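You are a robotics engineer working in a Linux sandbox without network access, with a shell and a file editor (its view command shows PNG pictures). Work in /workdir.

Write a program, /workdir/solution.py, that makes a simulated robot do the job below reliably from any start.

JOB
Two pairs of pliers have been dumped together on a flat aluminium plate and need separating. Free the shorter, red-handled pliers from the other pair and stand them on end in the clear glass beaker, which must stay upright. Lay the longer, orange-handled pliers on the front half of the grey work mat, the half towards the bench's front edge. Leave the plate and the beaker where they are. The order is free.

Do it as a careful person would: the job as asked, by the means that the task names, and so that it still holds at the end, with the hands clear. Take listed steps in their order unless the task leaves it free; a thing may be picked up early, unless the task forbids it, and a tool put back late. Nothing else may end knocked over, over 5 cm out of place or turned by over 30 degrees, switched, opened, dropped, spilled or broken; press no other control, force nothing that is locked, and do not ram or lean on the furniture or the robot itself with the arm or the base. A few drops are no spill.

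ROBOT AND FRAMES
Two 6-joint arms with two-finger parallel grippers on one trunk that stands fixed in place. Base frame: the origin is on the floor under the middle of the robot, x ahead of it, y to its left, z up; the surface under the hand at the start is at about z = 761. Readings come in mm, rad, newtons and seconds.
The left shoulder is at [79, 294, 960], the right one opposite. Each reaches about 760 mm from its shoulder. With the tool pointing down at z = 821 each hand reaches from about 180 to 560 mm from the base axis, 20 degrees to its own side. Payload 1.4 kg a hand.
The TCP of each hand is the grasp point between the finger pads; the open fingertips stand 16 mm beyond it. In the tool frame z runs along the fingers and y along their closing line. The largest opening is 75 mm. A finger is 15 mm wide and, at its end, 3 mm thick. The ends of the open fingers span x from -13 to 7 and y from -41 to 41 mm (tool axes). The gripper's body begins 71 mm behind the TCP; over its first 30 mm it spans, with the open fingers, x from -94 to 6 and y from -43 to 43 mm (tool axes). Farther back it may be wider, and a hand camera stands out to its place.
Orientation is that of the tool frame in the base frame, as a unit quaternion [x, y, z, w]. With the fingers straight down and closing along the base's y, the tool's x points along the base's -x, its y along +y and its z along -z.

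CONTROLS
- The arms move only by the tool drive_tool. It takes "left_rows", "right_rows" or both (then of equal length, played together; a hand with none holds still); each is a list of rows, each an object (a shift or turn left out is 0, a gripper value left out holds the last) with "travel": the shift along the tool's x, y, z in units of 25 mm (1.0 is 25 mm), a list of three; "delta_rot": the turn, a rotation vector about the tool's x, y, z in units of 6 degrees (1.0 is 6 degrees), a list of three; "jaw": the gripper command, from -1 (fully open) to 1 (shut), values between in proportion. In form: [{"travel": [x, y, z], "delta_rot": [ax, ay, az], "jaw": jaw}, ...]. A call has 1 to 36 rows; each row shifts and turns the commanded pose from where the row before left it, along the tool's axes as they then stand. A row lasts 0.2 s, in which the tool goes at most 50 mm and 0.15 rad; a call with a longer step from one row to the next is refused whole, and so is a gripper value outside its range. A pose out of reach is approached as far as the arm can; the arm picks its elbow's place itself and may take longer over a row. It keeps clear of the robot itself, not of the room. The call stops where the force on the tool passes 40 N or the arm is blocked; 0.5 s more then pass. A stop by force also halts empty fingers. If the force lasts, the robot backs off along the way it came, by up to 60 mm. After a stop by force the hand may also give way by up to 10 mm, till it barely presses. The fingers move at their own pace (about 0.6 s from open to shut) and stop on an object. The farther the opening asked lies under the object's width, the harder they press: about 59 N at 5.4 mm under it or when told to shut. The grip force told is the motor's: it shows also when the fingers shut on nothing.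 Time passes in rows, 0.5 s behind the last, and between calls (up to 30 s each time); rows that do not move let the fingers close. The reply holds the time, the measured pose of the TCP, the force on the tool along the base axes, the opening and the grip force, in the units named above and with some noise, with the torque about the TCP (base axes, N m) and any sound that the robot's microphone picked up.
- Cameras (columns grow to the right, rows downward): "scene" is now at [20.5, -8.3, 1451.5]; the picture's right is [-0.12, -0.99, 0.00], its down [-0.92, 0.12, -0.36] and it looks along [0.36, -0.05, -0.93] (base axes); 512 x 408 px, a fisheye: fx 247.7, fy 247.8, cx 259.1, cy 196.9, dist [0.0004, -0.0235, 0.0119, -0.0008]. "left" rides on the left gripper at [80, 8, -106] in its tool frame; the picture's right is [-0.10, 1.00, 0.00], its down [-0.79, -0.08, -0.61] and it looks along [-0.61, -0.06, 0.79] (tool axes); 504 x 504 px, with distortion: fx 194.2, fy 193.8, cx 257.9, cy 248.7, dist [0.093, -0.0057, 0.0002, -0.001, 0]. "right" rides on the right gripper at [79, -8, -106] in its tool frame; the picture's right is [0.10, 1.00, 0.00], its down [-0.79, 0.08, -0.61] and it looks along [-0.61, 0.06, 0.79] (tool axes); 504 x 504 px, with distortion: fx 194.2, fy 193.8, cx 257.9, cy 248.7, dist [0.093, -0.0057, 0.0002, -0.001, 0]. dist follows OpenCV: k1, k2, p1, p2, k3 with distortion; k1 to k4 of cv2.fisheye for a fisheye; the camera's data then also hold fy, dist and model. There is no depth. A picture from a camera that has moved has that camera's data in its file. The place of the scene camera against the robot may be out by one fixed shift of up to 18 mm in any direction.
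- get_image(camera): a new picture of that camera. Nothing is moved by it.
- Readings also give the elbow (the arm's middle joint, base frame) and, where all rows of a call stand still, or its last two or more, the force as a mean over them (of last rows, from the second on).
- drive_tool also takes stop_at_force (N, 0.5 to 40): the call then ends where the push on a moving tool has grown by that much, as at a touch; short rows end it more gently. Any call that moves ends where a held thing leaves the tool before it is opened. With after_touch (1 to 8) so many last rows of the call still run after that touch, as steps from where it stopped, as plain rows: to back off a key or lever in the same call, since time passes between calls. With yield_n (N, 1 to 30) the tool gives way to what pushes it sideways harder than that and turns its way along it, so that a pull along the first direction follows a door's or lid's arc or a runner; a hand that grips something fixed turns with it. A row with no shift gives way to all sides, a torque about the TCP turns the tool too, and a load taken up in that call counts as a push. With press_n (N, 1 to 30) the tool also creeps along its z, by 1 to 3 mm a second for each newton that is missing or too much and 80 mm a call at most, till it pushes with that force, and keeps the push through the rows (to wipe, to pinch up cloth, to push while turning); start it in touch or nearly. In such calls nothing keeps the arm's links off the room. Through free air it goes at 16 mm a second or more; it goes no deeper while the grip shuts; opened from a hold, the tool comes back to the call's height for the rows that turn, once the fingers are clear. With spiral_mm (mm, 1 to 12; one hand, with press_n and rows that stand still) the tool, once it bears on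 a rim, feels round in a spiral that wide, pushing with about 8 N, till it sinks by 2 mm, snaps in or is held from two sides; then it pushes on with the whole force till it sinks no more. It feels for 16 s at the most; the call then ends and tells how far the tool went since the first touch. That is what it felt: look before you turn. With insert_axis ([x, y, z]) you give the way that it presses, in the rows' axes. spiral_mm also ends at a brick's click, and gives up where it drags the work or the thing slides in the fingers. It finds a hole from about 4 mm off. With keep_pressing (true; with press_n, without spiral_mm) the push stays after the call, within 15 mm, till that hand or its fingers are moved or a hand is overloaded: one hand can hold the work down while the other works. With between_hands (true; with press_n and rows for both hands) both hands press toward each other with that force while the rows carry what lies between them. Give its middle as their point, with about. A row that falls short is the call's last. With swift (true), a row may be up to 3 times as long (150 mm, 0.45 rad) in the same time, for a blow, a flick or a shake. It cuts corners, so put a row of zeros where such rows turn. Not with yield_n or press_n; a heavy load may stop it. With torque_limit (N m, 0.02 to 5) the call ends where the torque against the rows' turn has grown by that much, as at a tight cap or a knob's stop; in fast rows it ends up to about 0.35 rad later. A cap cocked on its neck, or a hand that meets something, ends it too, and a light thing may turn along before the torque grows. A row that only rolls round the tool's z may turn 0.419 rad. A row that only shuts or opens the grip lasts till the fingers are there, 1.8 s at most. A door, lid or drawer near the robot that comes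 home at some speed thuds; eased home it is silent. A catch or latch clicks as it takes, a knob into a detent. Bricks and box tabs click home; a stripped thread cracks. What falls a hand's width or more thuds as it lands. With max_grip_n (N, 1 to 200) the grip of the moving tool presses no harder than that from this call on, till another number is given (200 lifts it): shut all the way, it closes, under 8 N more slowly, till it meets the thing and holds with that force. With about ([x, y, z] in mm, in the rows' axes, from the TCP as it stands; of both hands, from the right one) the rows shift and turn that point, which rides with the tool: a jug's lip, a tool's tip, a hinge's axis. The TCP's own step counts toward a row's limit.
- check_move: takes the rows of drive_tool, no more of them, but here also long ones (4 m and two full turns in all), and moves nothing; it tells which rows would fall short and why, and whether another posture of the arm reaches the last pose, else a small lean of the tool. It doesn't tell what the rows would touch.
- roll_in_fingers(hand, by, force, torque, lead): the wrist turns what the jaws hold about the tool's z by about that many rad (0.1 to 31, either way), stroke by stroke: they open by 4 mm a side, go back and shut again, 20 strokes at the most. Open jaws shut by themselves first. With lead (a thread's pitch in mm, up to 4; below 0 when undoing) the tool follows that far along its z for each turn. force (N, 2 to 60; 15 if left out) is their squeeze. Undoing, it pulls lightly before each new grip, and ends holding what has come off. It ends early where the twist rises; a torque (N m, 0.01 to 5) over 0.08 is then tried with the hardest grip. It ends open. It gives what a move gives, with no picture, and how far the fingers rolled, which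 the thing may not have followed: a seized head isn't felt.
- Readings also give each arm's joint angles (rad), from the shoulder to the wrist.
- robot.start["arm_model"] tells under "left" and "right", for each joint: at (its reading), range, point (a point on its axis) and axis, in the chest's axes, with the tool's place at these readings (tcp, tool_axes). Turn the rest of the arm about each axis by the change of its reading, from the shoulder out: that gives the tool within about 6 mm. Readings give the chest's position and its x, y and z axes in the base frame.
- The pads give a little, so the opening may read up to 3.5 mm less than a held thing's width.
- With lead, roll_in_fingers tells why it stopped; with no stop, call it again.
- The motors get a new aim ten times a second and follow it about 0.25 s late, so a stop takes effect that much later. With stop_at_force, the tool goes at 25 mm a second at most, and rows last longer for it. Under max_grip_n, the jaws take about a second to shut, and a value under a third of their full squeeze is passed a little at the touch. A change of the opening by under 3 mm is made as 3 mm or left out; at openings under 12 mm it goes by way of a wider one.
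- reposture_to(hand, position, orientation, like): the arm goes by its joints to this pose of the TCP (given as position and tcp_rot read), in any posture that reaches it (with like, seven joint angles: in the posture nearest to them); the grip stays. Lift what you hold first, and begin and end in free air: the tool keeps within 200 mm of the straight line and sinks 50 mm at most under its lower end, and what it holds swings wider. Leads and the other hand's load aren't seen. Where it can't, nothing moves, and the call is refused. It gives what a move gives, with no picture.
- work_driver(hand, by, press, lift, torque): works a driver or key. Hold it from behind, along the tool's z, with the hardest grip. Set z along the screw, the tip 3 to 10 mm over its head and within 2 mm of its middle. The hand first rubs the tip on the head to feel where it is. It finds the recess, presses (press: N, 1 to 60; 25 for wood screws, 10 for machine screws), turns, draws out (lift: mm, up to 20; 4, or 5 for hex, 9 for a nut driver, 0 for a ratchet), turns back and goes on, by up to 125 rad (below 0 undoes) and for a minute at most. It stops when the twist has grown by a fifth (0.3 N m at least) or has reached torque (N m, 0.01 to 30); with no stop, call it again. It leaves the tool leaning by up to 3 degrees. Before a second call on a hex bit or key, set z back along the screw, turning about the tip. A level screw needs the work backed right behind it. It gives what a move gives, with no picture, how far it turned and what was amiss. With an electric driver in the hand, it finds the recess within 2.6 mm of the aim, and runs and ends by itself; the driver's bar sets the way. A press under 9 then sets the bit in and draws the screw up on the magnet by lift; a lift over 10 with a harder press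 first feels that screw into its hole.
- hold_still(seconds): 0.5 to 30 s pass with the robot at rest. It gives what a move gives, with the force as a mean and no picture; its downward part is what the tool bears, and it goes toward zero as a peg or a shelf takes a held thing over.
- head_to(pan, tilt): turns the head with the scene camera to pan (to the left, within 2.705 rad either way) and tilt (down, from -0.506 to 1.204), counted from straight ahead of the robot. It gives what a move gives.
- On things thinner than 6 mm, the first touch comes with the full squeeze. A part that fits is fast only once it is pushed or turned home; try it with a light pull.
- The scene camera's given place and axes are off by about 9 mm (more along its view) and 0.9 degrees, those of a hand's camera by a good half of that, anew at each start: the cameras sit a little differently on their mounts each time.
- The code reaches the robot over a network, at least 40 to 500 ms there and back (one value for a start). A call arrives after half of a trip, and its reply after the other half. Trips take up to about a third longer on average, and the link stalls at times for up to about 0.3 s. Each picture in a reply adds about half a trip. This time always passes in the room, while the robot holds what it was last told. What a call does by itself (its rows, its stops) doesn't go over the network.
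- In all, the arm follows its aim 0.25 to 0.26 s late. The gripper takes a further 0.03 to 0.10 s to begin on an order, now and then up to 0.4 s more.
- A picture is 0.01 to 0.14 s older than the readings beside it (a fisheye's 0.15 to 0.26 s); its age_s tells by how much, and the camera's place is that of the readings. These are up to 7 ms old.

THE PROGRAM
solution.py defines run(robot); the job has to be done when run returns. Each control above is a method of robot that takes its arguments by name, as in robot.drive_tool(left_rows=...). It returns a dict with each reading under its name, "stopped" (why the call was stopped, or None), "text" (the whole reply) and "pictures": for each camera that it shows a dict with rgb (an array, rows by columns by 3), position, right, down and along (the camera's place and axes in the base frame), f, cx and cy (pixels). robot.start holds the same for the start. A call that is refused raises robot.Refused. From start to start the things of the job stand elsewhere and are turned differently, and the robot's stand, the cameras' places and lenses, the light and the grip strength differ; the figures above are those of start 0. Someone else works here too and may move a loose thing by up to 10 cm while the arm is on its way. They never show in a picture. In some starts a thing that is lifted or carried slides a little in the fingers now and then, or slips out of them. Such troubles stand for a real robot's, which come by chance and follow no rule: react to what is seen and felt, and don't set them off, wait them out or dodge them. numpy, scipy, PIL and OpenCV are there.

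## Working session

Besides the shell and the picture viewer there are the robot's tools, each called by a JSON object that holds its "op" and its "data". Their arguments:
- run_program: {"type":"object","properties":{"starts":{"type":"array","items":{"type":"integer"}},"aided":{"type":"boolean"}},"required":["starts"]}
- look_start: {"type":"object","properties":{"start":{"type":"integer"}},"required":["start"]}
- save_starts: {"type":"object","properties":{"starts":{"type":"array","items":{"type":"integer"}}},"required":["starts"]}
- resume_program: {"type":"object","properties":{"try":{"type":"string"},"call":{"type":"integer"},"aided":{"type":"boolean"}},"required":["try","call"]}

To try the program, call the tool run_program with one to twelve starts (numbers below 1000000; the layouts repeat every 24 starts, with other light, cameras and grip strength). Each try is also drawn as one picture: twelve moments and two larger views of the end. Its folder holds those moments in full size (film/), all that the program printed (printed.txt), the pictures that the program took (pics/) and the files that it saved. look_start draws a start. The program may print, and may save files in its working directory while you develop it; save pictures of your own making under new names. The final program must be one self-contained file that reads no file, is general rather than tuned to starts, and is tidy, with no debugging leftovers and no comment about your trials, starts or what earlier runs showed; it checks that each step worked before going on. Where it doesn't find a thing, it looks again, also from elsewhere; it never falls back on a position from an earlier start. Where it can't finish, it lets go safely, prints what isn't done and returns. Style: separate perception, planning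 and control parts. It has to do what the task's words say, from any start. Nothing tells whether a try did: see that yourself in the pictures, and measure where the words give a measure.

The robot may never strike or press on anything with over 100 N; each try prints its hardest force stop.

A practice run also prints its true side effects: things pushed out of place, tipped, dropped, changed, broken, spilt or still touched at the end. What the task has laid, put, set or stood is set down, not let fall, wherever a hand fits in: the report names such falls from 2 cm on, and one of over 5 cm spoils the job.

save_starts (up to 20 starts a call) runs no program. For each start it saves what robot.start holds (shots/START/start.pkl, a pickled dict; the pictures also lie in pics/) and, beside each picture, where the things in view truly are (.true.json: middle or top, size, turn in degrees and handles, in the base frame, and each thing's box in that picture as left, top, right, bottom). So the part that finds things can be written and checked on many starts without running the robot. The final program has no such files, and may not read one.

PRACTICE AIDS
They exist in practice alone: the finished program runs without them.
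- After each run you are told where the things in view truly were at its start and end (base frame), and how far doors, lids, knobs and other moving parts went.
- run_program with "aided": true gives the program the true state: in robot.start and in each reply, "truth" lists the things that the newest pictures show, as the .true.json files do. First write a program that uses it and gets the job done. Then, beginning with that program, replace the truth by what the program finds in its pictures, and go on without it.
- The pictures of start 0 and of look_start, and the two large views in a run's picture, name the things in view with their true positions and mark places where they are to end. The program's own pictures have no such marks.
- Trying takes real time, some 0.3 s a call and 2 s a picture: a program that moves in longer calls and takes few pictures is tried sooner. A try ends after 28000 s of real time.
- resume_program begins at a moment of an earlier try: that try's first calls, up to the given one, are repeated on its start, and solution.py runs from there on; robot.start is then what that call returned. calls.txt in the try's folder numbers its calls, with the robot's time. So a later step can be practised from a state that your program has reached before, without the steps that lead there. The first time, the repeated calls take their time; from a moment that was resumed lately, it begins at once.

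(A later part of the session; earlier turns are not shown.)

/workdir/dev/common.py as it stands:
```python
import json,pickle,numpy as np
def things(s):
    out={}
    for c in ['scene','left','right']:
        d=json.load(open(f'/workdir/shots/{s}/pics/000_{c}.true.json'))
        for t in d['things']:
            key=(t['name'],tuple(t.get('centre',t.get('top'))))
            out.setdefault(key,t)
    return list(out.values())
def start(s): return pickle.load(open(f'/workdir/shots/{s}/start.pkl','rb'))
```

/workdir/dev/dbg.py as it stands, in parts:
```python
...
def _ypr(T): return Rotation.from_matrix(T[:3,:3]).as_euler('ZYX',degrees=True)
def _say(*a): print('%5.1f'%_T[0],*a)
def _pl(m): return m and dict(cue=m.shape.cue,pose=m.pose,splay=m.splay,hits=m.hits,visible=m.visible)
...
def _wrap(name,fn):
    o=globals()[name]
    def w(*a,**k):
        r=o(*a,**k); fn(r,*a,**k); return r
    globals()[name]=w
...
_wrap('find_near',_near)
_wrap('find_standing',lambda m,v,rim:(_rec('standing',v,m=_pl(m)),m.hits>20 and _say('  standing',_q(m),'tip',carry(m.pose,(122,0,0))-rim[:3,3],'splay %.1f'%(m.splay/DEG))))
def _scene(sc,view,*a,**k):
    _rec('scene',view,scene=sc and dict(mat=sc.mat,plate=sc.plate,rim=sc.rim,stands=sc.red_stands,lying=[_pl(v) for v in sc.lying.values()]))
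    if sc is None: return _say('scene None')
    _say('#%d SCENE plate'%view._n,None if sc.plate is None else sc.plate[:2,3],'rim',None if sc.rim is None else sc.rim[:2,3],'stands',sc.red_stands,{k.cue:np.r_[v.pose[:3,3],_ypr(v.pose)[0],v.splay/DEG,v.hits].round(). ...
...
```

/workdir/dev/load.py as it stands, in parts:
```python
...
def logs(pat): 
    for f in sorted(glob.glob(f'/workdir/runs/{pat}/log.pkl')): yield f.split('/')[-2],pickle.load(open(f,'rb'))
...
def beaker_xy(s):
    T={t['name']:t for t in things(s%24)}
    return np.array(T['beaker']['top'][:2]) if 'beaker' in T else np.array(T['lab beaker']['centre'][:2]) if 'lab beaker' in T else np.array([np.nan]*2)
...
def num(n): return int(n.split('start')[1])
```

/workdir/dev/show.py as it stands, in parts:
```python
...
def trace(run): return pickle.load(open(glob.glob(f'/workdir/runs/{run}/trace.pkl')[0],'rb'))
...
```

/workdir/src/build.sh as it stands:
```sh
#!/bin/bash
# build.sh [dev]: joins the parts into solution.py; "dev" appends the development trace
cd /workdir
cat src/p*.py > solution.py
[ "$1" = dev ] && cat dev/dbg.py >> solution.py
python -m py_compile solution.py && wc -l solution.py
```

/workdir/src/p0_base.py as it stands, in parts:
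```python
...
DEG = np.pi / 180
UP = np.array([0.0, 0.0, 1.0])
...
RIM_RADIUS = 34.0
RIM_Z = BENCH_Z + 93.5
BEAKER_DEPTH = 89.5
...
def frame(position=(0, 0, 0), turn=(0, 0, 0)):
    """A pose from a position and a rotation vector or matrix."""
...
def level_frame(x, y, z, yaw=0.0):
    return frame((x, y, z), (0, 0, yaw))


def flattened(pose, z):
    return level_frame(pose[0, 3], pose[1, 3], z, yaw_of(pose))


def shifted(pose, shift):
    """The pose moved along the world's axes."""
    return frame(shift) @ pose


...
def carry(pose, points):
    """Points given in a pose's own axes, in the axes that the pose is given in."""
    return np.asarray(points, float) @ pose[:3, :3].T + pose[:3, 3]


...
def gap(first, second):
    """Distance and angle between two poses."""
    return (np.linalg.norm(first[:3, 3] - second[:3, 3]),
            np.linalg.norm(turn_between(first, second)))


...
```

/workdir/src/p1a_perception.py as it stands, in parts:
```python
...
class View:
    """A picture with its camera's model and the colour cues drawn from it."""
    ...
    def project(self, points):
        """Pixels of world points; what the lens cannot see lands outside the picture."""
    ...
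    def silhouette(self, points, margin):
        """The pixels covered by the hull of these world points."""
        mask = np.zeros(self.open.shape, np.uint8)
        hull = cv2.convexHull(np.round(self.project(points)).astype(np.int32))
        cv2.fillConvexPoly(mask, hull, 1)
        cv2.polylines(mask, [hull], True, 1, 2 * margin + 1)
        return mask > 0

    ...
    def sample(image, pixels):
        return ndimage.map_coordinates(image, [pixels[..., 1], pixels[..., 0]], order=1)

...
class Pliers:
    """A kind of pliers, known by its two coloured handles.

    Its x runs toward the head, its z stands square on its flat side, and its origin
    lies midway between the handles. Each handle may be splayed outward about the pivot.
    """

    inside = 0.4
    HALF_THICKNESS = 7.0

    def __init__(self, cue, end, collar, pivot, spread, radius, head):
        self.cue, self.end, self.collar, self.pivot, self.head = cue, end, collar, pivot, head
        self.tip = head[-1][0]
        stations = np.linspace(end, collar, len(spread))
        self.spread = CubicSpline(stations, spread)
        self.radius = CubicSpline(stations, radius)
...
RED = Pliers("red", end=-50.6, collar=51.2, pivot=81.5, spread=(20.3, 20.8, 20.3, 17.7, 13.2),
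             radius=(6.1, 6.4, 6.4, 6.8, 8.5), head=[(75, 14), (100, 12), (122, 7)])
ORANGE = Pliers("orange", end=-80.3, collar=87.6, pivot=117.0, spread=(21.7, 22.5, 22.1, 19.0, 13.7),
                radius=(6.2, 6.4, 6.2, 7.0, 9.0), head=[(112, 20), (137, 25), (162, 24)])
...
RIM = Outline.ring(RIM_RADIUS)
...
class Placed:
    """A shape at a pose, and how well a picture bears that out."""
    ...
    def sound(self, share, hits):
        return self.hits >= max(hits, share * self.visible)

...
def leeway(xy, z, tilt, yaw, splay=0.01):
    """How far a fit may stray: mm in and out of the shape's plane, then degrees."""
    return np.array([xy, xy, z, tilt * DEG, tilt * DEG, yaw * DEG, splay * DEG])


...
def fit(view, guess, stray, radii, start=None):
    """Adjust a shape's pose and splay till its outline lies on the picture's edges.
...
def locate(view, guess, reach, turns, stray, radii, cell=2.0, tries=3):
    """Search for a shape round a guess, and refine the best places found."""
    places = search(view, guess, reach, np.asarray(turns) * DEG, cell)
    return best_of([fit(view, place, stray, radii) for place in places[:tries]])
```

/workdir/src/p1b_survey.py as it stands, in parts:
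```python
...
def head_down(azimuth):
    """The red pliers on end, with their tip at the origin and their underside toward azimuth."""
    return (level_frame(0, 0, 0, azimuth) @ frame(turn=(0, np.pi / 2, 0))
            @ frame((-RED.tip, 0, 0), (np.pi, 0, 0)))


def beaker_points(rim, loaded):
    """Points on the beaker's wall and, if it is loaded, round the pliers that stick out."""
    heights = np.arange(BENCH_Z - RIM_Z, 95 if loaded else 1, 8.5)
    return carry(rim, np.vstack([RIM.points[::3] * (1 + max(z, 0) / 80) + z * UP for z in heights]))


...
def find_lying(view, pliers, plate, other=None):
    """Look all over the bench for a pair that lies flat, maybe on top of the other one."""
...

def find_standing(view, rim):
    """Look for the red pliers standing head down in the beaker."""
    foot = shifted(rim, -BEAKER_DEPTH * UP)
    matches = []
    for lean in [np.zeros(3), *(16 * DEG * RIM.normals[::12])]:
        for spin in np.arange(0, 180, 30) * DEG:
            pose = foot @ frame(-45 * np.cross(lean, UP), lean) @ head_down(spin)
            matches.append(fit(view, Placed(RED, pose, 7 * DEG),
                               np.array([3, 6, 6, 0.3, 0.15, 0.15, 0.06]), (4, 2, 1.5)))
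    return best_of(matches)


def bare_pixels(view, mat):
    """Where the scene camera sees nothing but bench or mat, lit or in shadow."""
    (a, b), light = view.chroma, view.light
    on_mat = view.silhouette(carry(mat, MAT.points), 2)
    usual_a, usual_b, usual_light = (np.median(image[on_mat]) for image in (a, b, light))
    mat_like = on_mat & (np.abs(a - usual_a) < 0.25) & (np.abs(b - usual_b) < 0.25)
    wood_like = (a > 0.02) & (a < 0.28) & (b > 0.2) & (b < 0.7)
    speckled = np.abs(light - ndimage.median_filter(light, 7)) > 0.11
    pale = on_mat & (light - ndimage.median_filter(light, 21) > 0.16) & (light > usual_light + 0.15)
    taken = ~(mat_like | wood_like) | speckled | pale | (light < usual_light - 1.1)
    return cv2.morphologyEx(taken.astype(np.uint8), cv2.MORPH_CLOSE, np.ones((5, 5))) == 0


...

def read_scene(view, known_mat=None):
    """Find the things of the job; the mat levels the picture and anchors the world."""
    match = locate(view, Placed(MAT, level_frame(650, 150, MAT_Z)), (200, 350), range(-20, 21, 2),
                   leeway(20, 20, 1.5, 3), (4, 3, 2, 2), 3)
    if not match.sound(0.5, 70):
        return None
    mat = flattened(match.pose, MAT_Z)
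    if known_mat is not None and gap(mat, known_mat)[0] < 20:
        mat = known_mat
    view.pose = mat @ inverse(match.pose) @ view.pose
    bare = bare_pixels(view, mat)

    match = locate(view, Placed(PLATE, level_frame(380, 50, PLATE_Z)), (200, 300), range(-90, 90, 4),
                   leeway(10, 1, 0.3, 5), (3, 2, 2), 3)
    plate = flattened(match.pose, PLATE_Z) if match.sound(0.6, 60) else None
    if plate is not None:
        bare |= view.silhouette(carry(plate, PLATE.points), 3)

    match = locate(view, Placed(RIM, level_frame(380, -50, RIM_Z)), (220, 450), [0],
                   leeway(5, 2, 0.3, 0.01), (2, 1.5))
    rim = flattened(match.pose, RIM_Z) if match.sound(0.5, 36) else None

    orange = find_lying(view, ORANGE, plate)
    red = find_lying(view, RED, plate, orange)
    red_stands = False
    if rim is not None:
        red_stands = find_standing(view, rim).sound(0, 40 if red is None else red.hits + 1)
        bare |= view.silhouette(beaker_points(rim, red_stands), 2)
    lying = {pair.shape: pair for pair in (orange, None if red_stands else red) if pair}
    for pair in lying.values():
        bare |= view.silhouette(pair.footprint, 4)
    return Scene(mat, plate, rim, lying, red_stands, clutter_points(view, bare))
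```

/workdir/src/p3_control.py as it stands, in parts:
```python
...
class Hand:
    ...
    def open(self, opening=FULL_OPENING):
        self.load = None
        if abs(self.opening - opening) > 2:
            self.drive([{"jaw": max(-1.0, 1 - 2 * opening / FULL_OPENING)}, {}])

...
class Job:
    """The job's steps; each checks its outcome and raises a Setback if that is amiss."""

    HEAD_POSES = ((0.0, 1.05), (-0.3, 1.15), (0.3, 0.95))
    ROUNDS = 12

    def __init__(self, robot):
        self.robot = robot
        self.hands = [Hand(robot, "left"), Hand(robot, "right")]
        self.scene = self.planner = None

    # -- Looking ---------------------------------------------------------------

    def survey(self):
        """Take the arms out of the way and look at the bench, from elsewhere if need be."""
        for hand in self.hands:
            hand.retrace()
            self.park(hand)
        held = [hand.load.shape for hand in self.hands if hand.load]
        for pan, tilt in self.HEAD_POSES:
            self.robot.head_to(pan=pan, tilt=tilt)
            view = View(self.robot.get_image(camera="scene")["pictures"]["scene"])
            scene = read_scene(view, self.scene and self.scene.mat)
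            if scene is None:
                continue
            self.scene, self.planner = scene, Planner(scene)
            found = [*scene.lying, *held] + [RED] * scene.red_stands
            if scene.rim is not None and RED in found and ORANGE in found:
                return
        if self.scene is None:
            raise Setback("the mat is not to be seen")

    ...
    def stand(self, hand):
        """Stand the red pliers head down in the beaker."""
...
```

View /workdir/dev/a.png

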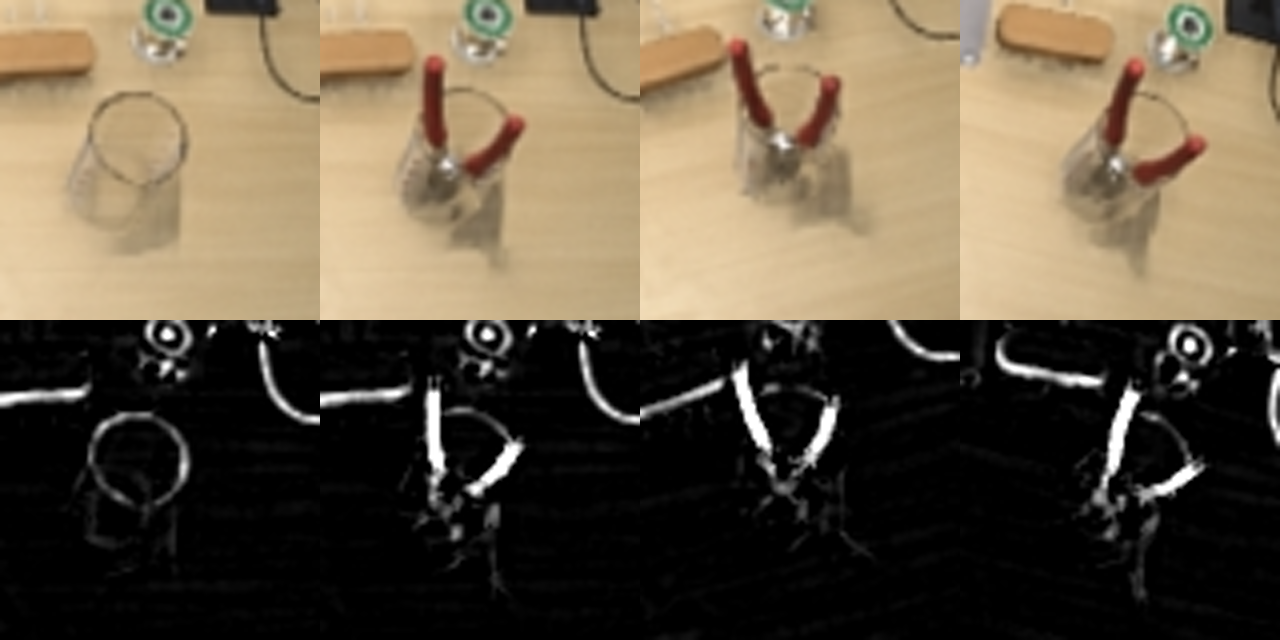

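```bash
cd /workdir; python - <<'E'
p='src/p1b_survey.py'; s=open(p).read()
a=s.index('def find_standing'); b=s.index('def bare_pixels')
s=s[:a]+'''def find_whole_rim(view):
    """Look all over the bench for the beaker's rim, with little or nothing in front of it."""
    match = best_of([locate(view, Placed(RIM, level_frame(x, y, RIM_Z)), 100, [0],
                            leeway(5, 2, 0.3, 0.01), (2, 1.5))
                     for x in (250, 450) for y in range(-400, 401, 200)])
    return flattened(match.pose, RIM_Z) if match.sound(0.7, 45) else None


def find_standing(view, rim):
    """Look for the red pliers head down near a rim; tells how well they fit, and where they stand."""
    x, y = np.mgrid[-140:141:2, -140:141:2]
    points = carry(rim, np.stack([x, y, 12 + 0 * x], -1))
    red = view.sample(view.red, view.project(points)) > 0.6
    if red.sum() < 60:
        return 0, rim
    middle = flattened(frame(np.median(points[red], axis=0)), RIM_Z)
    if gap(middle, rim)[0] > RIM_RADIUS + 10:
        rim = middle
    foot = shifted(rim, -BEAKER_DEPTH * UP)
    stray = np.array([3, 6, 6, 0.3, 0.15, 0.15, 0.06])
    hits = 0
    for lean in [np.zeros(3), *(16 * DEG * RIM.normals[::12])]:
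        for spin in np.arange(0, 180, 30) * DEG:
            pose = foot @ frame(-45 * np.cross(lean, UP), lean) @ head_down(spin)
            hits = max(hits, fit(view, Placed(RED, pose, 7 * DEG), stray, (4, 2, 1.5)).hits)
    return hits, rim


'''+s[b:]
s=s.replace('''def read_scene(view, known_mat=None):
    """Find the things of the job; the mat levels the picture and anchors the world."""''','''def read_scene(view, before=None):
    """Find the things of the job; the mat levels the picture and anchors the world."""''')
s=s.replace('''    if known_mat is not None and gap(mat, known_mat)[0] < 20:
        mat = known_mat
''','''    if before is not None and gap(mat, before.mat)[0] < 20:
        mat = before.mat
''')
a=s.index("    match = locate(view, Placed(RIM, level_frame(380, -50"); b=s.index("    lying = {pair.shape")
s=s[:a]+'''    orange = find_lying(view, ORANGE, plate)
    red = find_lying(view, RED, plate, orange)
    rim, red_stands = find_whole_rim(view), False
    expected = rim if rim is not None or before is None else before.rim
    if expected is not None:
        hits, place = find_standing(view, expected)
        red_stands = hits > (40 if red is None else red.hits)
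        if rim is None:
            rim = place if red_stands else expected
        bare |= view.silhouette(beaker_points(rim, red_stands), 2)
'''+s[b:]
open(p,'w').write(s)
p='src/p3_control.py'; s=open(p).read()
s=s.replace("read_scene(view, self.scene and self.scene.mat)","read_scene(view, self.scene)")
open(p,'w').write(s)
p='dev/dbg.py'; s=open(p).read()
s=s.replace("def _say(*a): print('%5.1f'%_T[0],*a)","_F=open('trace.txt','w'); _print=print\ndef _say(*a): _print('%5.1f'%_T[0],*a,file=_F,flush=True)\ndef print(*a): _say('>>>>',*a); _print('%.0f'%_T[0],*a)")
a=s.index("_wrap('find_standing'"); b=s.index("def _scene")
s=s[:a]+"_wrap('find_standing',lambda m,v,rim:m[0]>20 and _say('  standing',m[0],m[1][:2,3]))\n"+s[b:]
open(p,'w').write(s)
E
cd dev; cat > t21.py <<'E'
from show import *
import time
ob=best_of
def best_of(ms):
    if ms[0].shape is RIM: print('    rims',sorted([(m.hits,m.pose[:2,3].round().tolist()) for m in ms],reverse=True)[:2],end='')
    return ob(ms)
import load; load.best_of=best_of
fs=load.find_standing
def f2(v,r):
    x=fs(v,r); print(' standing',x[0],x[1][:2,3],end=''); return x
load.find_standing=f2
L=trace('009_start0')['log']; sc=None
for n in (3,14,15,16):
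    E=[e for e in L if e['n']==n and 'pic' in e]; t=time.process_time(); sc=read_scene(View(E[0]['pic']),sc); print(' ->',n,sc.rim[:2,3],sc.red_stands,'%.1fs'%(time.process_time()-t))
for name,lg in logs('006_*'):
    sc=read_scene(View(lg[0]['pictures']['scene'] if isinstance(lg,list) else lg['log'][0]['pictures']['scene'])); print(' ->',name,sc.rim is not None and sc.rim[:2,3],sc.red_stands)
E
python t21.py 2>&1 | tail -22
```

```text
    rims [(17, [158.0, -451.0])]    rims [(70, [340.0, -180.0])]    rims [(29, [311.0, 33.0])]    rims [(35, [278.0, 114.0])]    rims [(9, [188.0, 424.0])]    rims [(49, [405.0, -448.0])]    rims [(30, [358.0, -117.0])]    rims [(25, [420.0, -101.0])]    rims [(55, [554.0, 258.0])]    rims [(35, [502.0, 490.0])]    rims [(70, [340.0, -180.0]), (55, [554.0, 258.0])] standing 0 [ 340.1 -180.4] -> 3 [ 340.1 -180.4] False 2.7s
    rims [(17, [158.0, -451.0])]    rims [(52, [349.0, -184.0])]    rims [(22, [326.0, 27.0])]    rims [(25, [272.0, 149.0])]    rims [(11, [188.0, 424.0])]    rims [(49, [406.0, -449.0])]    rims [(42, [363.0, -194.0])]    rims [(25, [420.0, -101.0])]    rims [(56, [554.0, 258.0])]    rims [(30, [501.0, 489.0])]    rims [(56, [554.0, 258.0]), (52, [349.0, -184.0])] standing 0 [554.  258.3] -> 14 [554.  258.3] False 4.1s
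    rims [(15, [336.0, -429.0])]    rims [(46, [350.0, -181.0])]    rims [(23, [324.0, 23.0])]    rims [(18, [296.0, 165.0])]    rims [(18, [188.0, 424.0])]    rims [(50, [404.0, -450.0])]    rims [(31, [357.0, -132.0])]    rims [(24, [418.0, -102.0])]    rims [(36, [459.0, 221.0])]    rims [(61, [416.0, 508.0])]    rims [(61, [416.0, 508.0]), (50, [404.0, -450.0])] standing 39 [415.6 507.7] -> 15 [415.6 507.7] False 4.1s
    rims [(17, [156.0, -435.0])]    rims [(28, [291.0, -202.0])]    rims [(23, [302.0, 87.0])]    rims [(22, [275.0, 151.0])]    rims [(9, [193.0, 434.0])]    rims [(50, [408.0, -447.0])]    rims [(38, [366.0, -198.0])]    rims [(20, [423.0, -85.0])]    rims [(54, [548.0, 252.0])]    rims [(33, [420.0, 481.0])]    rims [(54, [548.0, 252.0]), (50, [408.0, -447.0])] standing 0 [547.5 252.2] -> 16 [547.5 252.2] False 3.8s
Traceback (most recent call last):
  File "/workdir/dev/t21.py", line 16, in <module>
    sc=read_scene(View(lg[0]['pictures']['scene'] if isinstance(lg,list) else lg['log'][0]['pictures']['scene'])); print(' ->',name,sc.rim is not None and sc.rim[:2,3],sc.red_stands)
                                                                              ~~~~~~~~~~~~^^^^^^^^^^^^
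TypeError: tuple indices must be integers or slices, not str
```

```bash
cd /workdir/dev; cat > t22.py <<'E'
from show import *
import time,common
def clean(view,pose):
    s=[view.sample(view.line,view.project(carry(pose,RIM.points*k))) for k in (1,0.75,1.25)]
    return (s[0]-np.maximum(s[1],s[2])>0.25).mean()
def cands(view):
    ms=[locate(view, Placed(RIM, level_frame(x, y, RIM_Z)), 100, [0],leeway(5, 2, 0.3, 0.01), (2, 1.5)) for x in (250, 450) for y in range(-400, 401, 200)]
    r=sorted([(round(clean(view,m.pose),2),m.hits,m.pose[:2,3].round().tolist()) for m in ms],reverse=True)
    out=[r[0]]+[x for x in r if np.linalg.norm(np.subtract(x[2],r[0][2]))>15][:1]
    return out
L=trace('009_start0')['log']
for n in (3,14,15,16):
    E=[e for e in L if e['n']==n and 'pic' in e]; print(n,cands(View(E[0]['pic'])))
for name,lg in logs('006_*'):
    print(name,cands(View(lg[1][0]['pictures']['scene'])),beaker_xy(num(name)))
for s in range(0,24,2): print(s,cands(View(common.start(s)['pictures']['scene'])),beaker_xy(s))
E
python t22.py 2>&1 | tail -30
```

```text
3 [(np.float64(0.9), 70, [345.0, -184.0]), (np.float64(0.57), 48, [409.0, -454.0])]
14 [(np.float64(0.57), 48, [409.0, -454.0]), (np.float64(0.32), 43, [367.0, -198.0])]
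15 [(np.float64(0.57), 49, [411.0, -458.0]), (np.float64(0.33), 31, [367.0, -136.0])]
16 [(np.float64(0.6), 49, [406.0, -451.0]), (np.float64(0.31), 39, [364.0, -201.0])]
Traceback (most recent call last):
  File "/workdir/dev/t22.py", line 15, in <module>
    print(name,cands(View(lg[1][0]['pictures']['scene'])),beaker_xy(num(name)))
                          ~~^^^
KeyError: 1
```

```bash
cd /workdir/dev; python - <<'E'
from load import *
n,lg=next(logs('006_*')); print(type(lg),lg.keys()); print([ (type(x),x[0] if isinstance(x[0],str) else None, [type(y) for y in x]) for x in lg['log'][:2]])
E
grep -n "logs(" t7.py | head -3; sed -n 1,12p t7.py
```

```text
<class 'dict'> dict_keys(['start', 'log'])
[(<class 'tuple'>, 'scene', [<class 'str'>, <class 'dict'>]), (<class 'tuple'>, 'left', [<class 'str'>, <class 'dict'>])]
from load import *
import time,types
S=pickle.load(open('scenes.pkl','rb'))
for n,(d,vp,am,cp,ca) in S.items():
    d=dict(d); d['lying']={dict(red=RED,orange=ORANGE)[k]:p for k,p in d['lying'].items()}; sc=Scene(**d); P=Planner(sc); t1=time.time()
    st={'arm_model':am,'chest position':cp,'chest axes':ca}; off=sc.plate[:3,3]-plate_c(num(n)); off[2]=0
    hands=[types.SimpleNamespace(arm=Arm(st,s),offset=off,side=s,load=None) for s in('left','right')]
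    def desc(g): return (round(g[0,3]),int(np.sign(g[0,0])),round(np.degrees(np.arcsin(g[0,2]))))
    a,h,g=P.pick(hands,RED,lambda h,l,b:P.stand(h,l,b)[0]); s=P.stand(h,Load(RED,inverse(g))); t2=time.time()
    b,h2,g2=P.pick(hands,ORANGE,lambda h,l,b:P.lay(h,l,P.mat_spots,b)[0]); L=P.lay(h2,Load(ORANGE,inverse(g2)),P.mat_spots)[1]
    print(n[4:],plate_c(num(n))[:2],'red %.2f'%a,h.side,desc(g),'stand %.2f'%s[0],round(s[1][0]/DEG),s[1][1],'| org %.2f'%b,h2.side,desc(g2),carry(inverse(sc.plate),carry(L,(41,0,0)))[:2]+[320,80],round(yaw_of(L)/DEG),np.diff([t1,t2,time.time()]))
```

```bash
cd /workdir/dev; cat >> load.py <<'E'
def parked(lg):
    r=lg['log'][0][1]; return r['pictures']['scene'] if 'pictures' in r else r['pic']
E
python - <<'E'
from load import *
n,lg=next(logs('006_*')); print(lg['log'][0][1].keys())
E
sed -i "s/lg\[1\]\[0\]\['pictures'\]\['scene'\]/parked(lg)/; s/round(clean(view,m.pose),2)/round(float(clean(view,m.pose)),2)/" t22.py;  python t22.py 2>&1 | tail -24
```

```text
dict_keys(['stopped', 'text', 'time', 'left_position', 'left_tcp_rot', 'left_wrist_force', 'left_torque', 'left_gripper_width', 'left_gripper_force', 'left_joint angles', 'left_elbow', 'right_position', 'right_tcp_rot', 'right_wrist_force', 'right_torque', 'right_gripper_width', 'right_gripper_force', 'right_joint angles', 'right_elbow', "left joints allow a turn about the tool's z of", 'chest position', 'chest axes', 'head pan, tilt', 'truth', 'pictures', 'taken', 'cmd'])
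006_start0 [(0.9, 71, [345.0, -184.0]), (0.54, 49, [409.0, -455.0])] [ 350. -191.]
006_start1 [(0.88, 69, [330.0, -183.0]), (0.43, 40, [353.0, -15.0])] [ 321. -173.]
006_start11 [(0.75, 57, [444.0, -111.0]), (0.54, 50, [503.0, -427.0])] [446. -98.]
006_start15 [(0.93, 68, [373.0, -308.0]), (0.43, 41, [318.0, -35.0])] [ 353. -290.]
006_start16 [(0.78, 61, [452.0, -172.0]), (0.56, 51, [510.0, -501.0])] [ 444. -166.]
006_start17 [(0.68, 57, [340.0, -277.0]), (0.6, 49, [457.0, -420.0])] [ 349. -267.]
006_start19 [(0.97, 71, [297.0, -150.0]), (0.57, 48, [433.0, -431.0])] [ 291. -134.]
006_start2 [(0.68, 68, [380.0, -240.0]), (0.56, 48, [422.0, -434.0])] [ 383. -226.]
006_start20 [(0.79, 68, [272.0, -216.0]), (0.47, 62, [447.0, 445.0])] [ 289. -189.]
006_start4 [(0.97, 70, [413.0, -275.0]), (0.42, 59, [458.0, 456.0])] [ 412. -258.]
006_start7 [(0.96, 69, [258.0, -196.0]), (0.46, 49, [400.0, -495.0])] [ 271. -194.]
006_start9 [(0.97, 72, [301.0, -112.0]), (0.6, 49, [470.0, -406.0])] [ 305. -120.]
0 [(0.49, 43, [347.0, -187.0]), (0.46, 44, [408.0, -455.0])] [ 350. -191.]
2 [(0.51, 48, [418.0, -434.0]), (0.49, 61, [375.0, -247.0])] [ 383. -226.]
4 [(0.47, 56, [392.0, 44.0]), (0.4, 51, [415.0, -282.0])] [ 412. -258.]
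6 [(0.93, 72, [300.0, -141.0]), (0.54, 49, [474.0, -471.0])] [ 293. -127.]
8 [(0.58, 50, [453.0, -489.0]), (0.57, 55, [377.0, -209.0])] [ 381. -206.]
10 [(0.51, 45, [403.0, 118.0]), (0.43, 48, [405.0, -266.0])] [ 400. -258.]
12 [(0.88, 69, [352.0, -228.0]), (0.6, 50, [527.0, -440.0])] [ 326. -238.]
14 [(0.74, 66, [356.0, -165.0]), (0.56, 49, [421.0, -447.0])] [ 348. -168.]
16 [(0.47, 51, [504.0, -500.0]), (0.43, 38, [349.0, -23.0])] [ 444. -166.]
18 [(0.68, 54, [351.0, -189.0]), (0.43, 39, [311.0, 30.0])] [ 338. -186.]
20 [(0.65, 53, [279.0, -221.0]), (0.49, 64, [451.0, 447.0])] [ 289. -189.]
22 [(0.62, 59, [333.0, -234.0]), (0.39, 37, [343.0, -19.0])] [ 333. -209.]
```

```bash
cd /workdir/dev; cat > t22.py <<'E'
from show import *
import time,common
def clean(view,pose):
    s=[view.sample(view.line,view.project(carry(pose,RIM.points*k))) for k in (1,0.75,1.25)]
    c=s[0]-(s[1]+s[2])/2
    return [round(float(x),2) for x in (ndimage.uniform_filter1d(np.clip(c,0,.3)/.3,24,mode='wrap').min(),(c>.12).mean(),np.median((s[1]+s[2])/2))]
def cands(view,true):
    ms=[locate(view, Placed(RIM, level_frame(x, y, RIM_Z)), 100, [0],leeway(5, 2, 0.3, 0.01), (2, 1.5)) for x in (250, 450) for y in range(-400, 401, 200)]
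    r=sorted([(clean(view,m.pose),m.hits,m.pose[:2,3].round().tolist()) for m in ms],reverse=True)
    return [x[:2] for x in r if np.linalg.norm(np.subtract(x[2],true))<35][:1],[x for x in r if np.linalg.norm(np.subtract(x[2],true))>35][:2]
L=trace('009_start0')['log']
for n in (3,14,15,16):
    E=[e for e in L if e['n']==n and 'pic' in e]; print(n,*cands(View(E[0]['pic']),beaker_xy(0)))
for name,lg in logs('006_*'):
    print(name[4:],*cands(View(parked(lg)),beaker_xy(num(name))))
E
python t22.py
```

```text
3 [([0.81, 0.94, 0.02], 70)] [([0.26, 0.54, 0.07], 36, [516.0, 503.0]), ([0.19, 0.5, 0.21], 48, [546.0, 259.0])]
14 [([0.15, 0.56, 0.16], 43)] [([0.18, 0.51, 0.21], 47, [546.0, 258.0]), ([0.15, 0.43, 0.07], 31, [515.0, 502.0])]
15 [] [([0.09, 0.44, 0.12], 39, [458.0, 470.0]), ([0.05, 0.28, 0.05], 23, [332.0, 23.0])]
16 [([0.11, 0.53, 0.15], 39)] [([0.03, 0.32, 0.04], 20, [424.0, -88.0]), ([0.03, 0.21, 0.02], 17, [152.0, -439.0])]
start0 [([0.81, 0.94, 0.02], 68)] [([0.09, 0.53, 0.13], 38, [458.0, 475.0]), ([0.09, 0.46, 0.03], 40, [251.0, 38.0])]
start1 [([0.87, 0.96, 0.03], 69)] [([0.38, 0.71, 0.36], 61, [520.0, 468.0]), ([0.15, 0.47, 0.08], 40, [353.0, -15.0])]
start11 [([0.63, 0.85, 0.01], 57)] [([0.2, 0.51, 0.12], 32, [337.0, 171.0]), ([0.08, 0.35, 0.01], 19, [217.0, -193.0])]
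start15 [([0.89, 0.97, 0.02], 68)] [([0.4, 0.69, 0.29], 59, [479.0, 436.0]), ([0.2, 0.54, 0.07], 31, [382.0, -42.0])]
start16 [([0.56, 0.85, 0.03], 61)] [([0.59, 0.79, 0.3], 62, [516.0, 455.0]), ([0.14, 0.46, 0.03], 38, [350.0, -18.0])]
start17 [([0.64, 0.86, 0.02], 57)] [([0.12, 0.46, 0.02], 38, [290.0, 73.0]), ([0.1, 0.44, 0.09], 28, [355.0, 61.0])]
start19 [([0.97, 1.0, 0.03], 71)] [([0.23, 0.6, 0.12], 52, [471.0, 486.0]), ([0.09, 0.42, 0.07], 30, [314.0, 108.0])]
start2 [([0.55, 0.83, 0.07], 68)] [([0.25, 0.53, 0.11], 41, [485.0, 278.0]), ([0.11, 0.47, 0.02], 37, [248.0, 71.0])]
start20 [([0.78, 0.9, 0.02], 68)] [([0.55, 0.78, 0.27], 62, [447.0, 445.0]), ([0.18, 0.44, 0.03], 29, [158.0, -498.0])]
start4 [([0.98, 1.0, 0.03], 70)] [([0.4, 0.67, 0.28], 59, [458.0, 456.0]), ([0.16, 0.47, 0.04], 38, [296.0, -22.0])]
start7 [([0.95, 0.99, 0.02], 69)] [([0.46, 0.75, 0.23], 59, [414.0, 460.0]), ([0.11, 0.61, 0.12], 49, [400.0, -495.0])]
start9 [([0.99, 1.0, 0.02], 72)] [([0.14, 0.46, 0.04], 41, [296.0, 87.0]), ([0.1, 0.33, 0.06], 34, [349.0, 162.0])]
```

```bash
cd /workdir; python - <<'E'
p='src/p1b_survey.py'; s=open(p).read()
a=s.index('def find_whole_rim'); b=s.index('def find_standing')
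s=s[:a]+'''def wholeness(view, rim):
    """How clearly a ring shows in its weakest third; cable loops and busy things score low."""
    on, inside, outside = (view.sample(view.line, view.project(carry(rim, RIM.points * scale)))
                           for scale in (1, 0.75, 1.25))
    beside = (inside + outside) / 2
    shown = np.clip((on - beside) / 0.3, 0, 1)
    return ndimage.uniform_filter1d(shown, len(shown) // 3, mode="wrap").min() - 2 * np.median(beside)


def find_whole_rim(view):
    """Look all over the bench for the beaker's rim, with little or nothing in front of it."""
    rims = [locate(view, Placed(RIM, level_frame(x, y, RIM_Z)), 60, [0], leeway(5, 2, 0.3, 0.01), (2, 1.5)).pose
            for x in range(200, 561, 120) for y in range(-480, 481, 120)]
    rim = max(rims, key=lambda pose: wholeness(view, pose))
    return flattened(rim, RIM_Z) if wholeness(view, rim) > 0.25 else None


'''+s[b:]
open(p,'w').write(s)
E
cd dev; cat > t21.py <<'E'
from show import *
import time,load
fs=load.find_standing
def f2(v,r):
    x=fs(v,r); print(' standing',x[0],x[1][:2,3],end=''); return x
load.find_standing=f2
L=trace('009_start0')['log']; sc=None
for n in (3,14,15,16):
    E=[e for e in L if e['n']==n and 'pic' in e]; t=time.process_time(); sc=read_scene(View(E[0]['pic']),sc); print(' ->',n,sc.rim[:2,3],sc.red_stands,'%.1fs'%(time.process_time()-t))
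S={}
for name,lg in logs('006_*'):
    v=View(parked(lg)); sc=read_scene(v); print(' ->',name,sc.rim is not None and sc.rim[:2,3],sc.red_stands,[p.hits for p in sc.lying.values()])
E
python t21.py
```

```text
 standing 0 [ 340.1 -180.4] -> 3 [ 340.1 -180.4] False 2.8s
 standing 0 [ 340.1 -180.4] -> 14 [ 340.1 -180.4] False 4.0s
 standing 0 [ 340.1 -180.4] -> 15 [ 340.1 -180.4] False 3.9s
 standing 0 [ 340.1 -180.4] -> 16 [ 340.1 -180.4] False 3.2s
 standing 0 [ 340.1 -180.4] -> 006_start0 [ 340.1 -180.4] False [74, 92]
 standing 0 [ 327. -180.] -> 006_start1 [ 327. -180.] False [76, 94]
 standing 0 [ 443.7 -110.2] -> 006_start11 [ 443.7 -110.2] False [70, 90]
 standing 0 [ 378.9 -312.4] -> 006_start15 [ 378.9 -312.4] False [79, 90]
 standing 0 [ 452.8 -172.4] -> 006_start16 [ 452.8 -172.4] False [67, 91]
 standing 0 [ 336.6 -273.2] -> 006_start17 [ 336.6 -273.2] False [78, 91]
 standing 0 [ 301.6 -152.5] -> 006_start19 [ 301.6 -152.5] False [79, 92]
 standing 0 [ 367.9 -231.3] -> 006_start2 [ 367.9 -231.3] False [81, 91]
 standing 0 [ 267.4 -212.3] -> 006_start20 [ 267.4 -212.3] False [81, 93]
 standing 0 [ 407.8 -271.5] -> 006_start4 [ 407.8 -271.5] False [77, 93]
 standing 0 [ 258.8 -196.3] -> 006_start7 [ 258.8 -196.3] False [82, 89]
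 standing 0 [ 299.4 -110. ] -> 006_start9 [ 299.4 -110. ] False [73, 92]
```

```bash
cd /workdir/dev; cat > t23.py <<'E'
from show import *
L=trace('009_start0')['log']
for n in (14,15):
    E=[e for e in L if e['n']==n and 'pic' in e]; v=View(E[0]['pic']); v.pose=E[-1]['pose']
    rim=level_frame(340,-180,RIM_Z)
    x, y = np.mgrid[-140:141:2, -140:141:2]
    points = carry(rim, np.stack([x, y, 12 + 0 * x], -1)); r=v.sample(v.red, v.project(points))
    print([(t,(r>t).sum()) for t in (.3,.4,.5,.6,.8)],np.median(points[r>.5],axis=0))
    print(find_standing(v,rim))
E
python t23.py
```

```text
[(0.3, np.int64(126)), (0.4, np.int64(74)), (0.5, np.int64(21)), (0.6, np.int64(0)), (0.8, np.int64(0))] [ 344.  -164.   866.5]
(0, array([[   1. ,    0. ,    0. ,  340. ],
       [   0. ,    1. ,    0. , -180. ],
       [   0. ,    0. ,    1. ,  854.5],
       [   0. ,    0. ,    0. ,    1. ]]))
[(0.3, np.int64(113)), (0.4, np.int64(40)), (0.5, np.int64(8)), (0.6, np.int64(0)), (0.8, np.int64(0))] [ 390.  -164.   866.5]
(0, array([[   1. ,    0. ,    0. ,  340. ],
       [   0. ,    1. ,    0. , -180. ],
       [   0. ,    0. ,    1. ,  854.5],
       [   0. ,    0. ,    0. ,    1. ]]))
```

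```bash
cd /workdir/dev; cat > t23.py <<'E'
from show import *
L=trace('009_start0')['log']
np.set_printoptions(precision=2)
for n,sl in((14,(208,slice(312,326))),(3,(slice(212,238),215))):
    E=[e for e in L if e['n']==n and 'pic' in e]; v=View(E[0]['pic'])
    a,b=v.chroma; print(v.rgb[sl].T); print('a',a[sl]); print('b',b[sl]); print('red',v.red[sl])
E
python t23.py
```

```text
[[206 174 163 156 127 100  93  93  98 124 185 187 185 185]
 [182 152 139 124  83  46  35  35  45  81 151 159 158 158]
 [146 121 110  97  62  32  26  26  31  57 117 118 116 116]]
a [0.16 0.17 0.2  0.26 0.42 0.67 0.85 0.85 0.67 0.4  0.24 0.2  0.19 0.19]
b [0.39 0.39 0.4  0.4  0.43 0.46 0.43 0.43 0.47 0.46 0.43 0.45 0.47 0.47]
red [-0.4  -0.39 -0.36 -0.27 -0.09  0.23  0.53  0.54  0.21 -0.16 -0.34 -0.43 -0.47 -0.48]
[[175 180 185 170 164 160 143 108 139 153 146 134 157 161 163 167 177 164 175 172 142 127 198 223 192 142]
 [171 172 161 118  87  73  61  37  74  90  88  91 135 153 158 154 139  93  82  79  60  52 120 142 120  93]
 [168 171 161 117  85  69  55  24  50  59  59  71 126 151 158 154 139  91  79  74  49  28  83  97  80  66]]
a [0.07 0.09 0.19 0.38 0.6  0.75 0.83 0.87 0.65 0.55 0.5  0.37 0.19 0.1  0.08 0.14 0.28 0.54 0.72 0.77 0.83 0.77 0.54 0.48 0.48 0.39]
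b [0.2  0.18 0.18 0.18 0.2  0.23 0.28 0.45 0.52 0.54 0.51 0.38 0.25 0.19 0.18 0.18 0.18 0.19 0.21 0.24 0.37 0.59 0.54 0.53 0.54 0.43]
red [-0.25 -0.2  -0.06  0.2   0.51  0.68  0.72  0.52  0.11 -0.06 -0.09 -0.08 -0.15 -0.21 -0.21 -0.13  0.08  0.42  0.65  0.68  0.58  0.19 -0.07 -0.15 -0.16 -0.13]
```

```bash
cd /workdir; sed -i 's/    red = view.sample(view.red, view.project(points)) > 0.6/    red = view.sample(view.red, view.project(points)) > 0.2/; s/    if red.sum() < 60:/    if red.sum() < 50:/' src/p1b_survey.py; sed -i 's/^    inside = 0.4$/    inside = 0.25/' src/p1a_perception.py; cd dev; python t21.py | cut -c1-120
```

```text
 standing 0 [ 340.1 -180.4] -> 3 [ 340.1 -180.4] False 2.4s
 standing 82 [ 340.1 -180.4] -> 14 [ 340.1 -180.4] True 3.5s
 standing 76 [ 340.1 -180.4] -> 15 [ 340.1 -180.4] True 3.9s
 standing 79 [ 340.1 -180.4] -> 16 [ 340.1 -180.4] True 5.2s
 standing 0 [ 340.1 -180.4] -> 006_start0 [ 340.1 -180.4] False [75, 94]
 standing 0 [ 327. -180.] -> 006_start1 [ 327. -180.] False [77, 94]
 standing 0 [ 443.7 -110.2] -> 006_start11 [ 443.7 -110.2] False [70, 94]
 standing 0 [ 378.9 -312.4] -> 006_start15 [ 378.9 -312.4] False [80, 94]
 standing 0 [ 452.8 -172.4] -> 006_start16 [ 452.8 -172.4] False [65, 94]
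 standing 0 [ 336.6 -273.2] -> 006_start17 [ 336.6 -273.2] False [78, 92]
 standing 0 [ 301.6 -152.5] -> 006_start19 [ 301.6 -152.5] False [80, 94]
 standing 0 [ 367.9 -231.3] -> 006_start2 [ 367.9 -231.3] False [81, 94]
 standing 0 [ 267.4 -212.3] -> 006_start20 [ 267.4 -212.3] False [82, 94]
 standing 0 [ 407.8 -271.5] -> 006_start4 [ 407.8 -271.5] False [78, 94]
 standing 0 [ 258.8 -196.3] -> 006_start7 [ 258.8 -196.3] False [82, 94]
 standing 0 [ 299.4 -110. ] -> 006_start9 [ 299.4 -110. ] False [73, 94]
```

```bash
cd /workdir; sed -i 's/    ROUNDS = 12/    ROUNDS = 6/' src/p3_control.py; src/build.sh dev
```

```text
1370 solution.py
```

{"op": "run_program", "data": {"starts": [0]}}

```text
start 0: the program ran to its end; ended at 150 s after 101 calls; force stops 0; side effects: none; picture: runs/010_start0/film.png
truly, at the start (base frame, mm): pliers middle [320.0, 85.0, 789.0], turned -91.0 degrees; water pump pliers middle [320.0, 79.0, 777.0], turned -90.0 degrees; grey work mat top [530.0, 215.0, 762.0], turned -90.0 degrees; big fan flashlight button middle [490.0, 238.0, 910.0], slid to -0.0 (shut 0.0, open 1.0); big fan flashlight middle [523.0, 228.0, 882.0], turned 73.0 degrees; aluminium cooling plate middle [320.0, 80.0, 765.0], turned -90.0 degrees; lab beaker middle [350.0, -191.0, 808.0], turned -6.0 degrees; big fan flashlight tail cap middle [524.0, 228.0, 772.0], turned 73.0 degrees; nail brush middle [460.0, -135.0, 778.0], turned -85.0 degrees; cotton swab middle [495.0, -45.0, 764.0], turned -10.0 degrees; battery pack middle [520.0, 475.0, 816.0], turned 60.0 degrees; led board middle [550.0, -35.0, 764.0], turned -90.0 degrees; solder spool middle [491.0, -246.0, 782.0], turned -60.0 degrees; solder spool middle [673.0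, 109.0, 783.0], turned -113.0 degrees; cotton swab middle [546.0, -122.0, 763.0], turned -3.0 degrees; cotton swab middle [542.0, -144.0, 763.0], turned 4.0 degrees
truly, at the end (base frame, mm): pliers middle [366.0, -188.0, 850.0], turned -174.0 degrees; beaker top [352.0, -191.0, 765.0], turned -6.0 degrees; water pump pliers middle [460.0, 65.0, 770.0], turned -94.0 degrees; grey work mat top [530.0, 215.0, 762.0], turned -90.0 degrees; big fan flashlight middle [523.0, 228.0, 882.0], turned 73.0 degrees; lab beaker middle [350.0, -191.0, 808.0], turned -6.0 degrees; battery pack middle [520.0, 475.0, 816.0], turned 60.0 degrees; battery cell middle [482.0, 556.0, 799.0], turned -90.0 degrees; soldering iron cord middle [493.0, -450.0, 767.0]; alcohol bottle cap middle [475.0, -685.0, 894.0], turned -80.0 degrees; cell rack middle [465.0, 590.0, 776.0], turned -90.0 degrees; solder spool middle [491.0, -246.0, 782.0], turned -60.0 degrees; battery cell middle [482.0, 624.0, 799.0], turned -20.0 degrees; soldering iron middle [594.0, -330.0, 807.0], turned 0.0 degrees; big fan flashlight tail cap middle [524.0, 228.0, 772.0], turned 73.0 degrees; alcohol bottle middle [475.0, -685.0, 830.0], turned -80.0 degrees
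truly, parts that move: big fan flashlight button slides from 0 (shut) to 1 (open) mm: -0 at the start, -0 to -0 on the way, -0 at the end; solder station heat dial turns from -120 (shut) to 120 (open) degrees: -120 at the start, -120 to -120 on the way, -120 at the end; charger go key slides from 0 (shut) to 2 (open) mm: -0 at the start, -0 to -0 on the way, -0 at the end; fine tweezers arm turns from 0 (shut) to 2 (open) degrees: -0 at the start, -0 to -0 on the way, -0 at the end; big fan flashlight cooling fan turns from 0 (shut) to 360 (open) degrees: -0 at the start, -0 to -0 on the way, -0 at the end
150 undone []
```

```bash
cd /workdir; sed -n '/PICK orange/,$p' runs/010_start0/trace.txt | cut -c1-190; grep -n "SCENE\|>>>>" runs/010_start0/trace.txt | cut -c1-190
```

```text
 82.8 PICK orange 0.74 ('left', 66, -1, 12)
 94.9   sweep left [310.   46.1 919.6] lag [-1.2  3.  -0.4] 0.6deg
 94.9   #15 tie d [-2.9  9.4 26.6] offset [-1.6 32.  -3.1] twist [3.7 3.2 0.5]
 94.9   #15 near 67/68 [314.3 134.4 779.9] [-91.7  -3.1   0.9] splay 0.6
 98.7   move to [312.2  69.6 835. ] left [ 1.9 -0.   0.1] 0.4deg lag [ 4.1 -0.3  3.9]
 98.7   #16 tie d [ 1.4  0.8 -1.5] offset [-0.2 32.8 -4.6] twist [3.8 3.6 0.6]
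 98.7   #16 near 57/61 [314.1 135.5 778.9] [-91.7  -3.1   1.4] splay 0.8
100.4   move to [312.   70.7 810. ] left [ 0.   2.  -0.2] 0.6deg lag [2.6 0.2 3.3]
100.4   #17 tie d [-0.1  0.3 -0.4] offset [-0.3 33.1 -4.9] twist [3.8 3.6 0.6]
100.4   #17 near 60/64 [313.8 134.  777.8] [-91.9  -2.    2.3] splay 0.9
103.0   move to [311.2  69.  791.7] left [ 0.4 -0.7  0.5] 0.2deg lag [ 3.3 -0.9  4.2]
103.0   #18 tie d [ 0.8  0.3 -0.3] offset [ 0.5 33.4 -5.2] twist [3.7 3.7 0.8]
103.0   #18 near 56/62 [313.8 132.5 778.9] [-92.1  -0.7   1.1] splay 0.7
105.5   move to [311.2  67.2 791.2] left [ 0.5 -0.1 -0.1] 0.1deg lag [1.  2.1 2. ]
107.0   shut 49.4 fingers 5 [ 5.  -1.1 -4.2]
110.9   #19 held 45/55 change [ 2.  -0.4 -2.2] [0.  0.5 0.4] grip at [63.5  0.6 14.3] splay 0.1
110.9   #19 plate FAILED 31/35
110.9 LAY 0.71 (array([457.1,  82.3, 770. ]), np.float64(-93.0))
114.0   sweep left [409.2  26.7 863.6] lag [-1.8  0.3 -5.9] 0.6deg
114.0   #20 held 49/54 change [0.8 0.3 0.4] [-0.   0.8 -0.3] grip at [62.5  0.3 14.7] splay -0.1
114.0   #20 mat 15/16
114.0   #20 tie d [ 3.  -0.2 -0.9] offset [ 3.5 33.2 -6.1] twist [ 1.5  0.4 -1.8]
116.7   move to [411.3  60.8 839.7] left [ 0.7  1.3 -3. ] 0.6deg lag [ -2.8   1.8 -17.5]
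116.7   #21 held 48/54 change [-0.3  0.1  0.1] [-0.  -0.2 -0.4] grip at [62.9  0.1 14.4] splay -0.1
116.7   #21 mat FAILED 14/15
119.8   move to [456.1  60.4 804.4] left [-0.4  0.5  0.7] 0.3deg lag [-5.4  1.6 -6.6]
119.8   #22 held 45/53 change [0.  0.  1.3] [-0.2  1.1 -0. ] grip at [62.6  0.4 14.2] splay -0.2
119.8   #22 mat FAILED 12/12
125.3   move to [456.3  60.7 798.2] left [ 0.7  0.2 -0.3] 0.1deg lag [ -5.5   4.  -10.8]
132.8   touch True lowest z 766.9 ypr [-92.8  -0.6   1. ] lag [-1.8  1.4  6.4]
132.8   #23 held 49/53 change [-0.3 -0.1  1. ] [-0.1  0.5 -0.6] grip at [62.8  0.5 13.7] splay -0.3
132.8   #23 mat FAILED 13/16
137.0   move to [459.7  57.2 802.9] left [ 0.4  1.8 -2.3] 0.5deg lag [-2.2  5.3 -9.7]
138.8   move to [414.7  57.2 837.9] left [ 3.3 -2.2  3.5] 0.6deg lag [ 1.   3.1 -6.2]
148.6   sweep left [ 262.7  414.6 1036.4] lag [7.7 4.6 1.4] 2.8deg
149.8   standing 69 [ 339.8 -180.2]
149.8 #25 SCENE plate [313.3  89.8] rim [ 339.8 -180.2] stands True {'orange': [458, 113, 769, -95, 0, 94]}
149.8 >>>> undone []
3:  8.3 #3 SCENE plate [312.7  90.1] rim [ 339.8 -180.2] stands False {'orange': [315, 130, 777, -91, 0, 77], 'red': [323, 130, 789, -93, 0, 94]}
45: 82.8 #14 SCENE plate [312.8  90.2] rim [ 339.8 -180.2] stands True {'orange': [315, 131, 777, -92, 1, 94]}
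82:149.8 #25 SCENE plate [313.3  89.8] rim [ 339.8 -180.2] stands True {'orange': [458, 113, 769, -95, 0, 94]}
83:149.8 >>>> undone []
```

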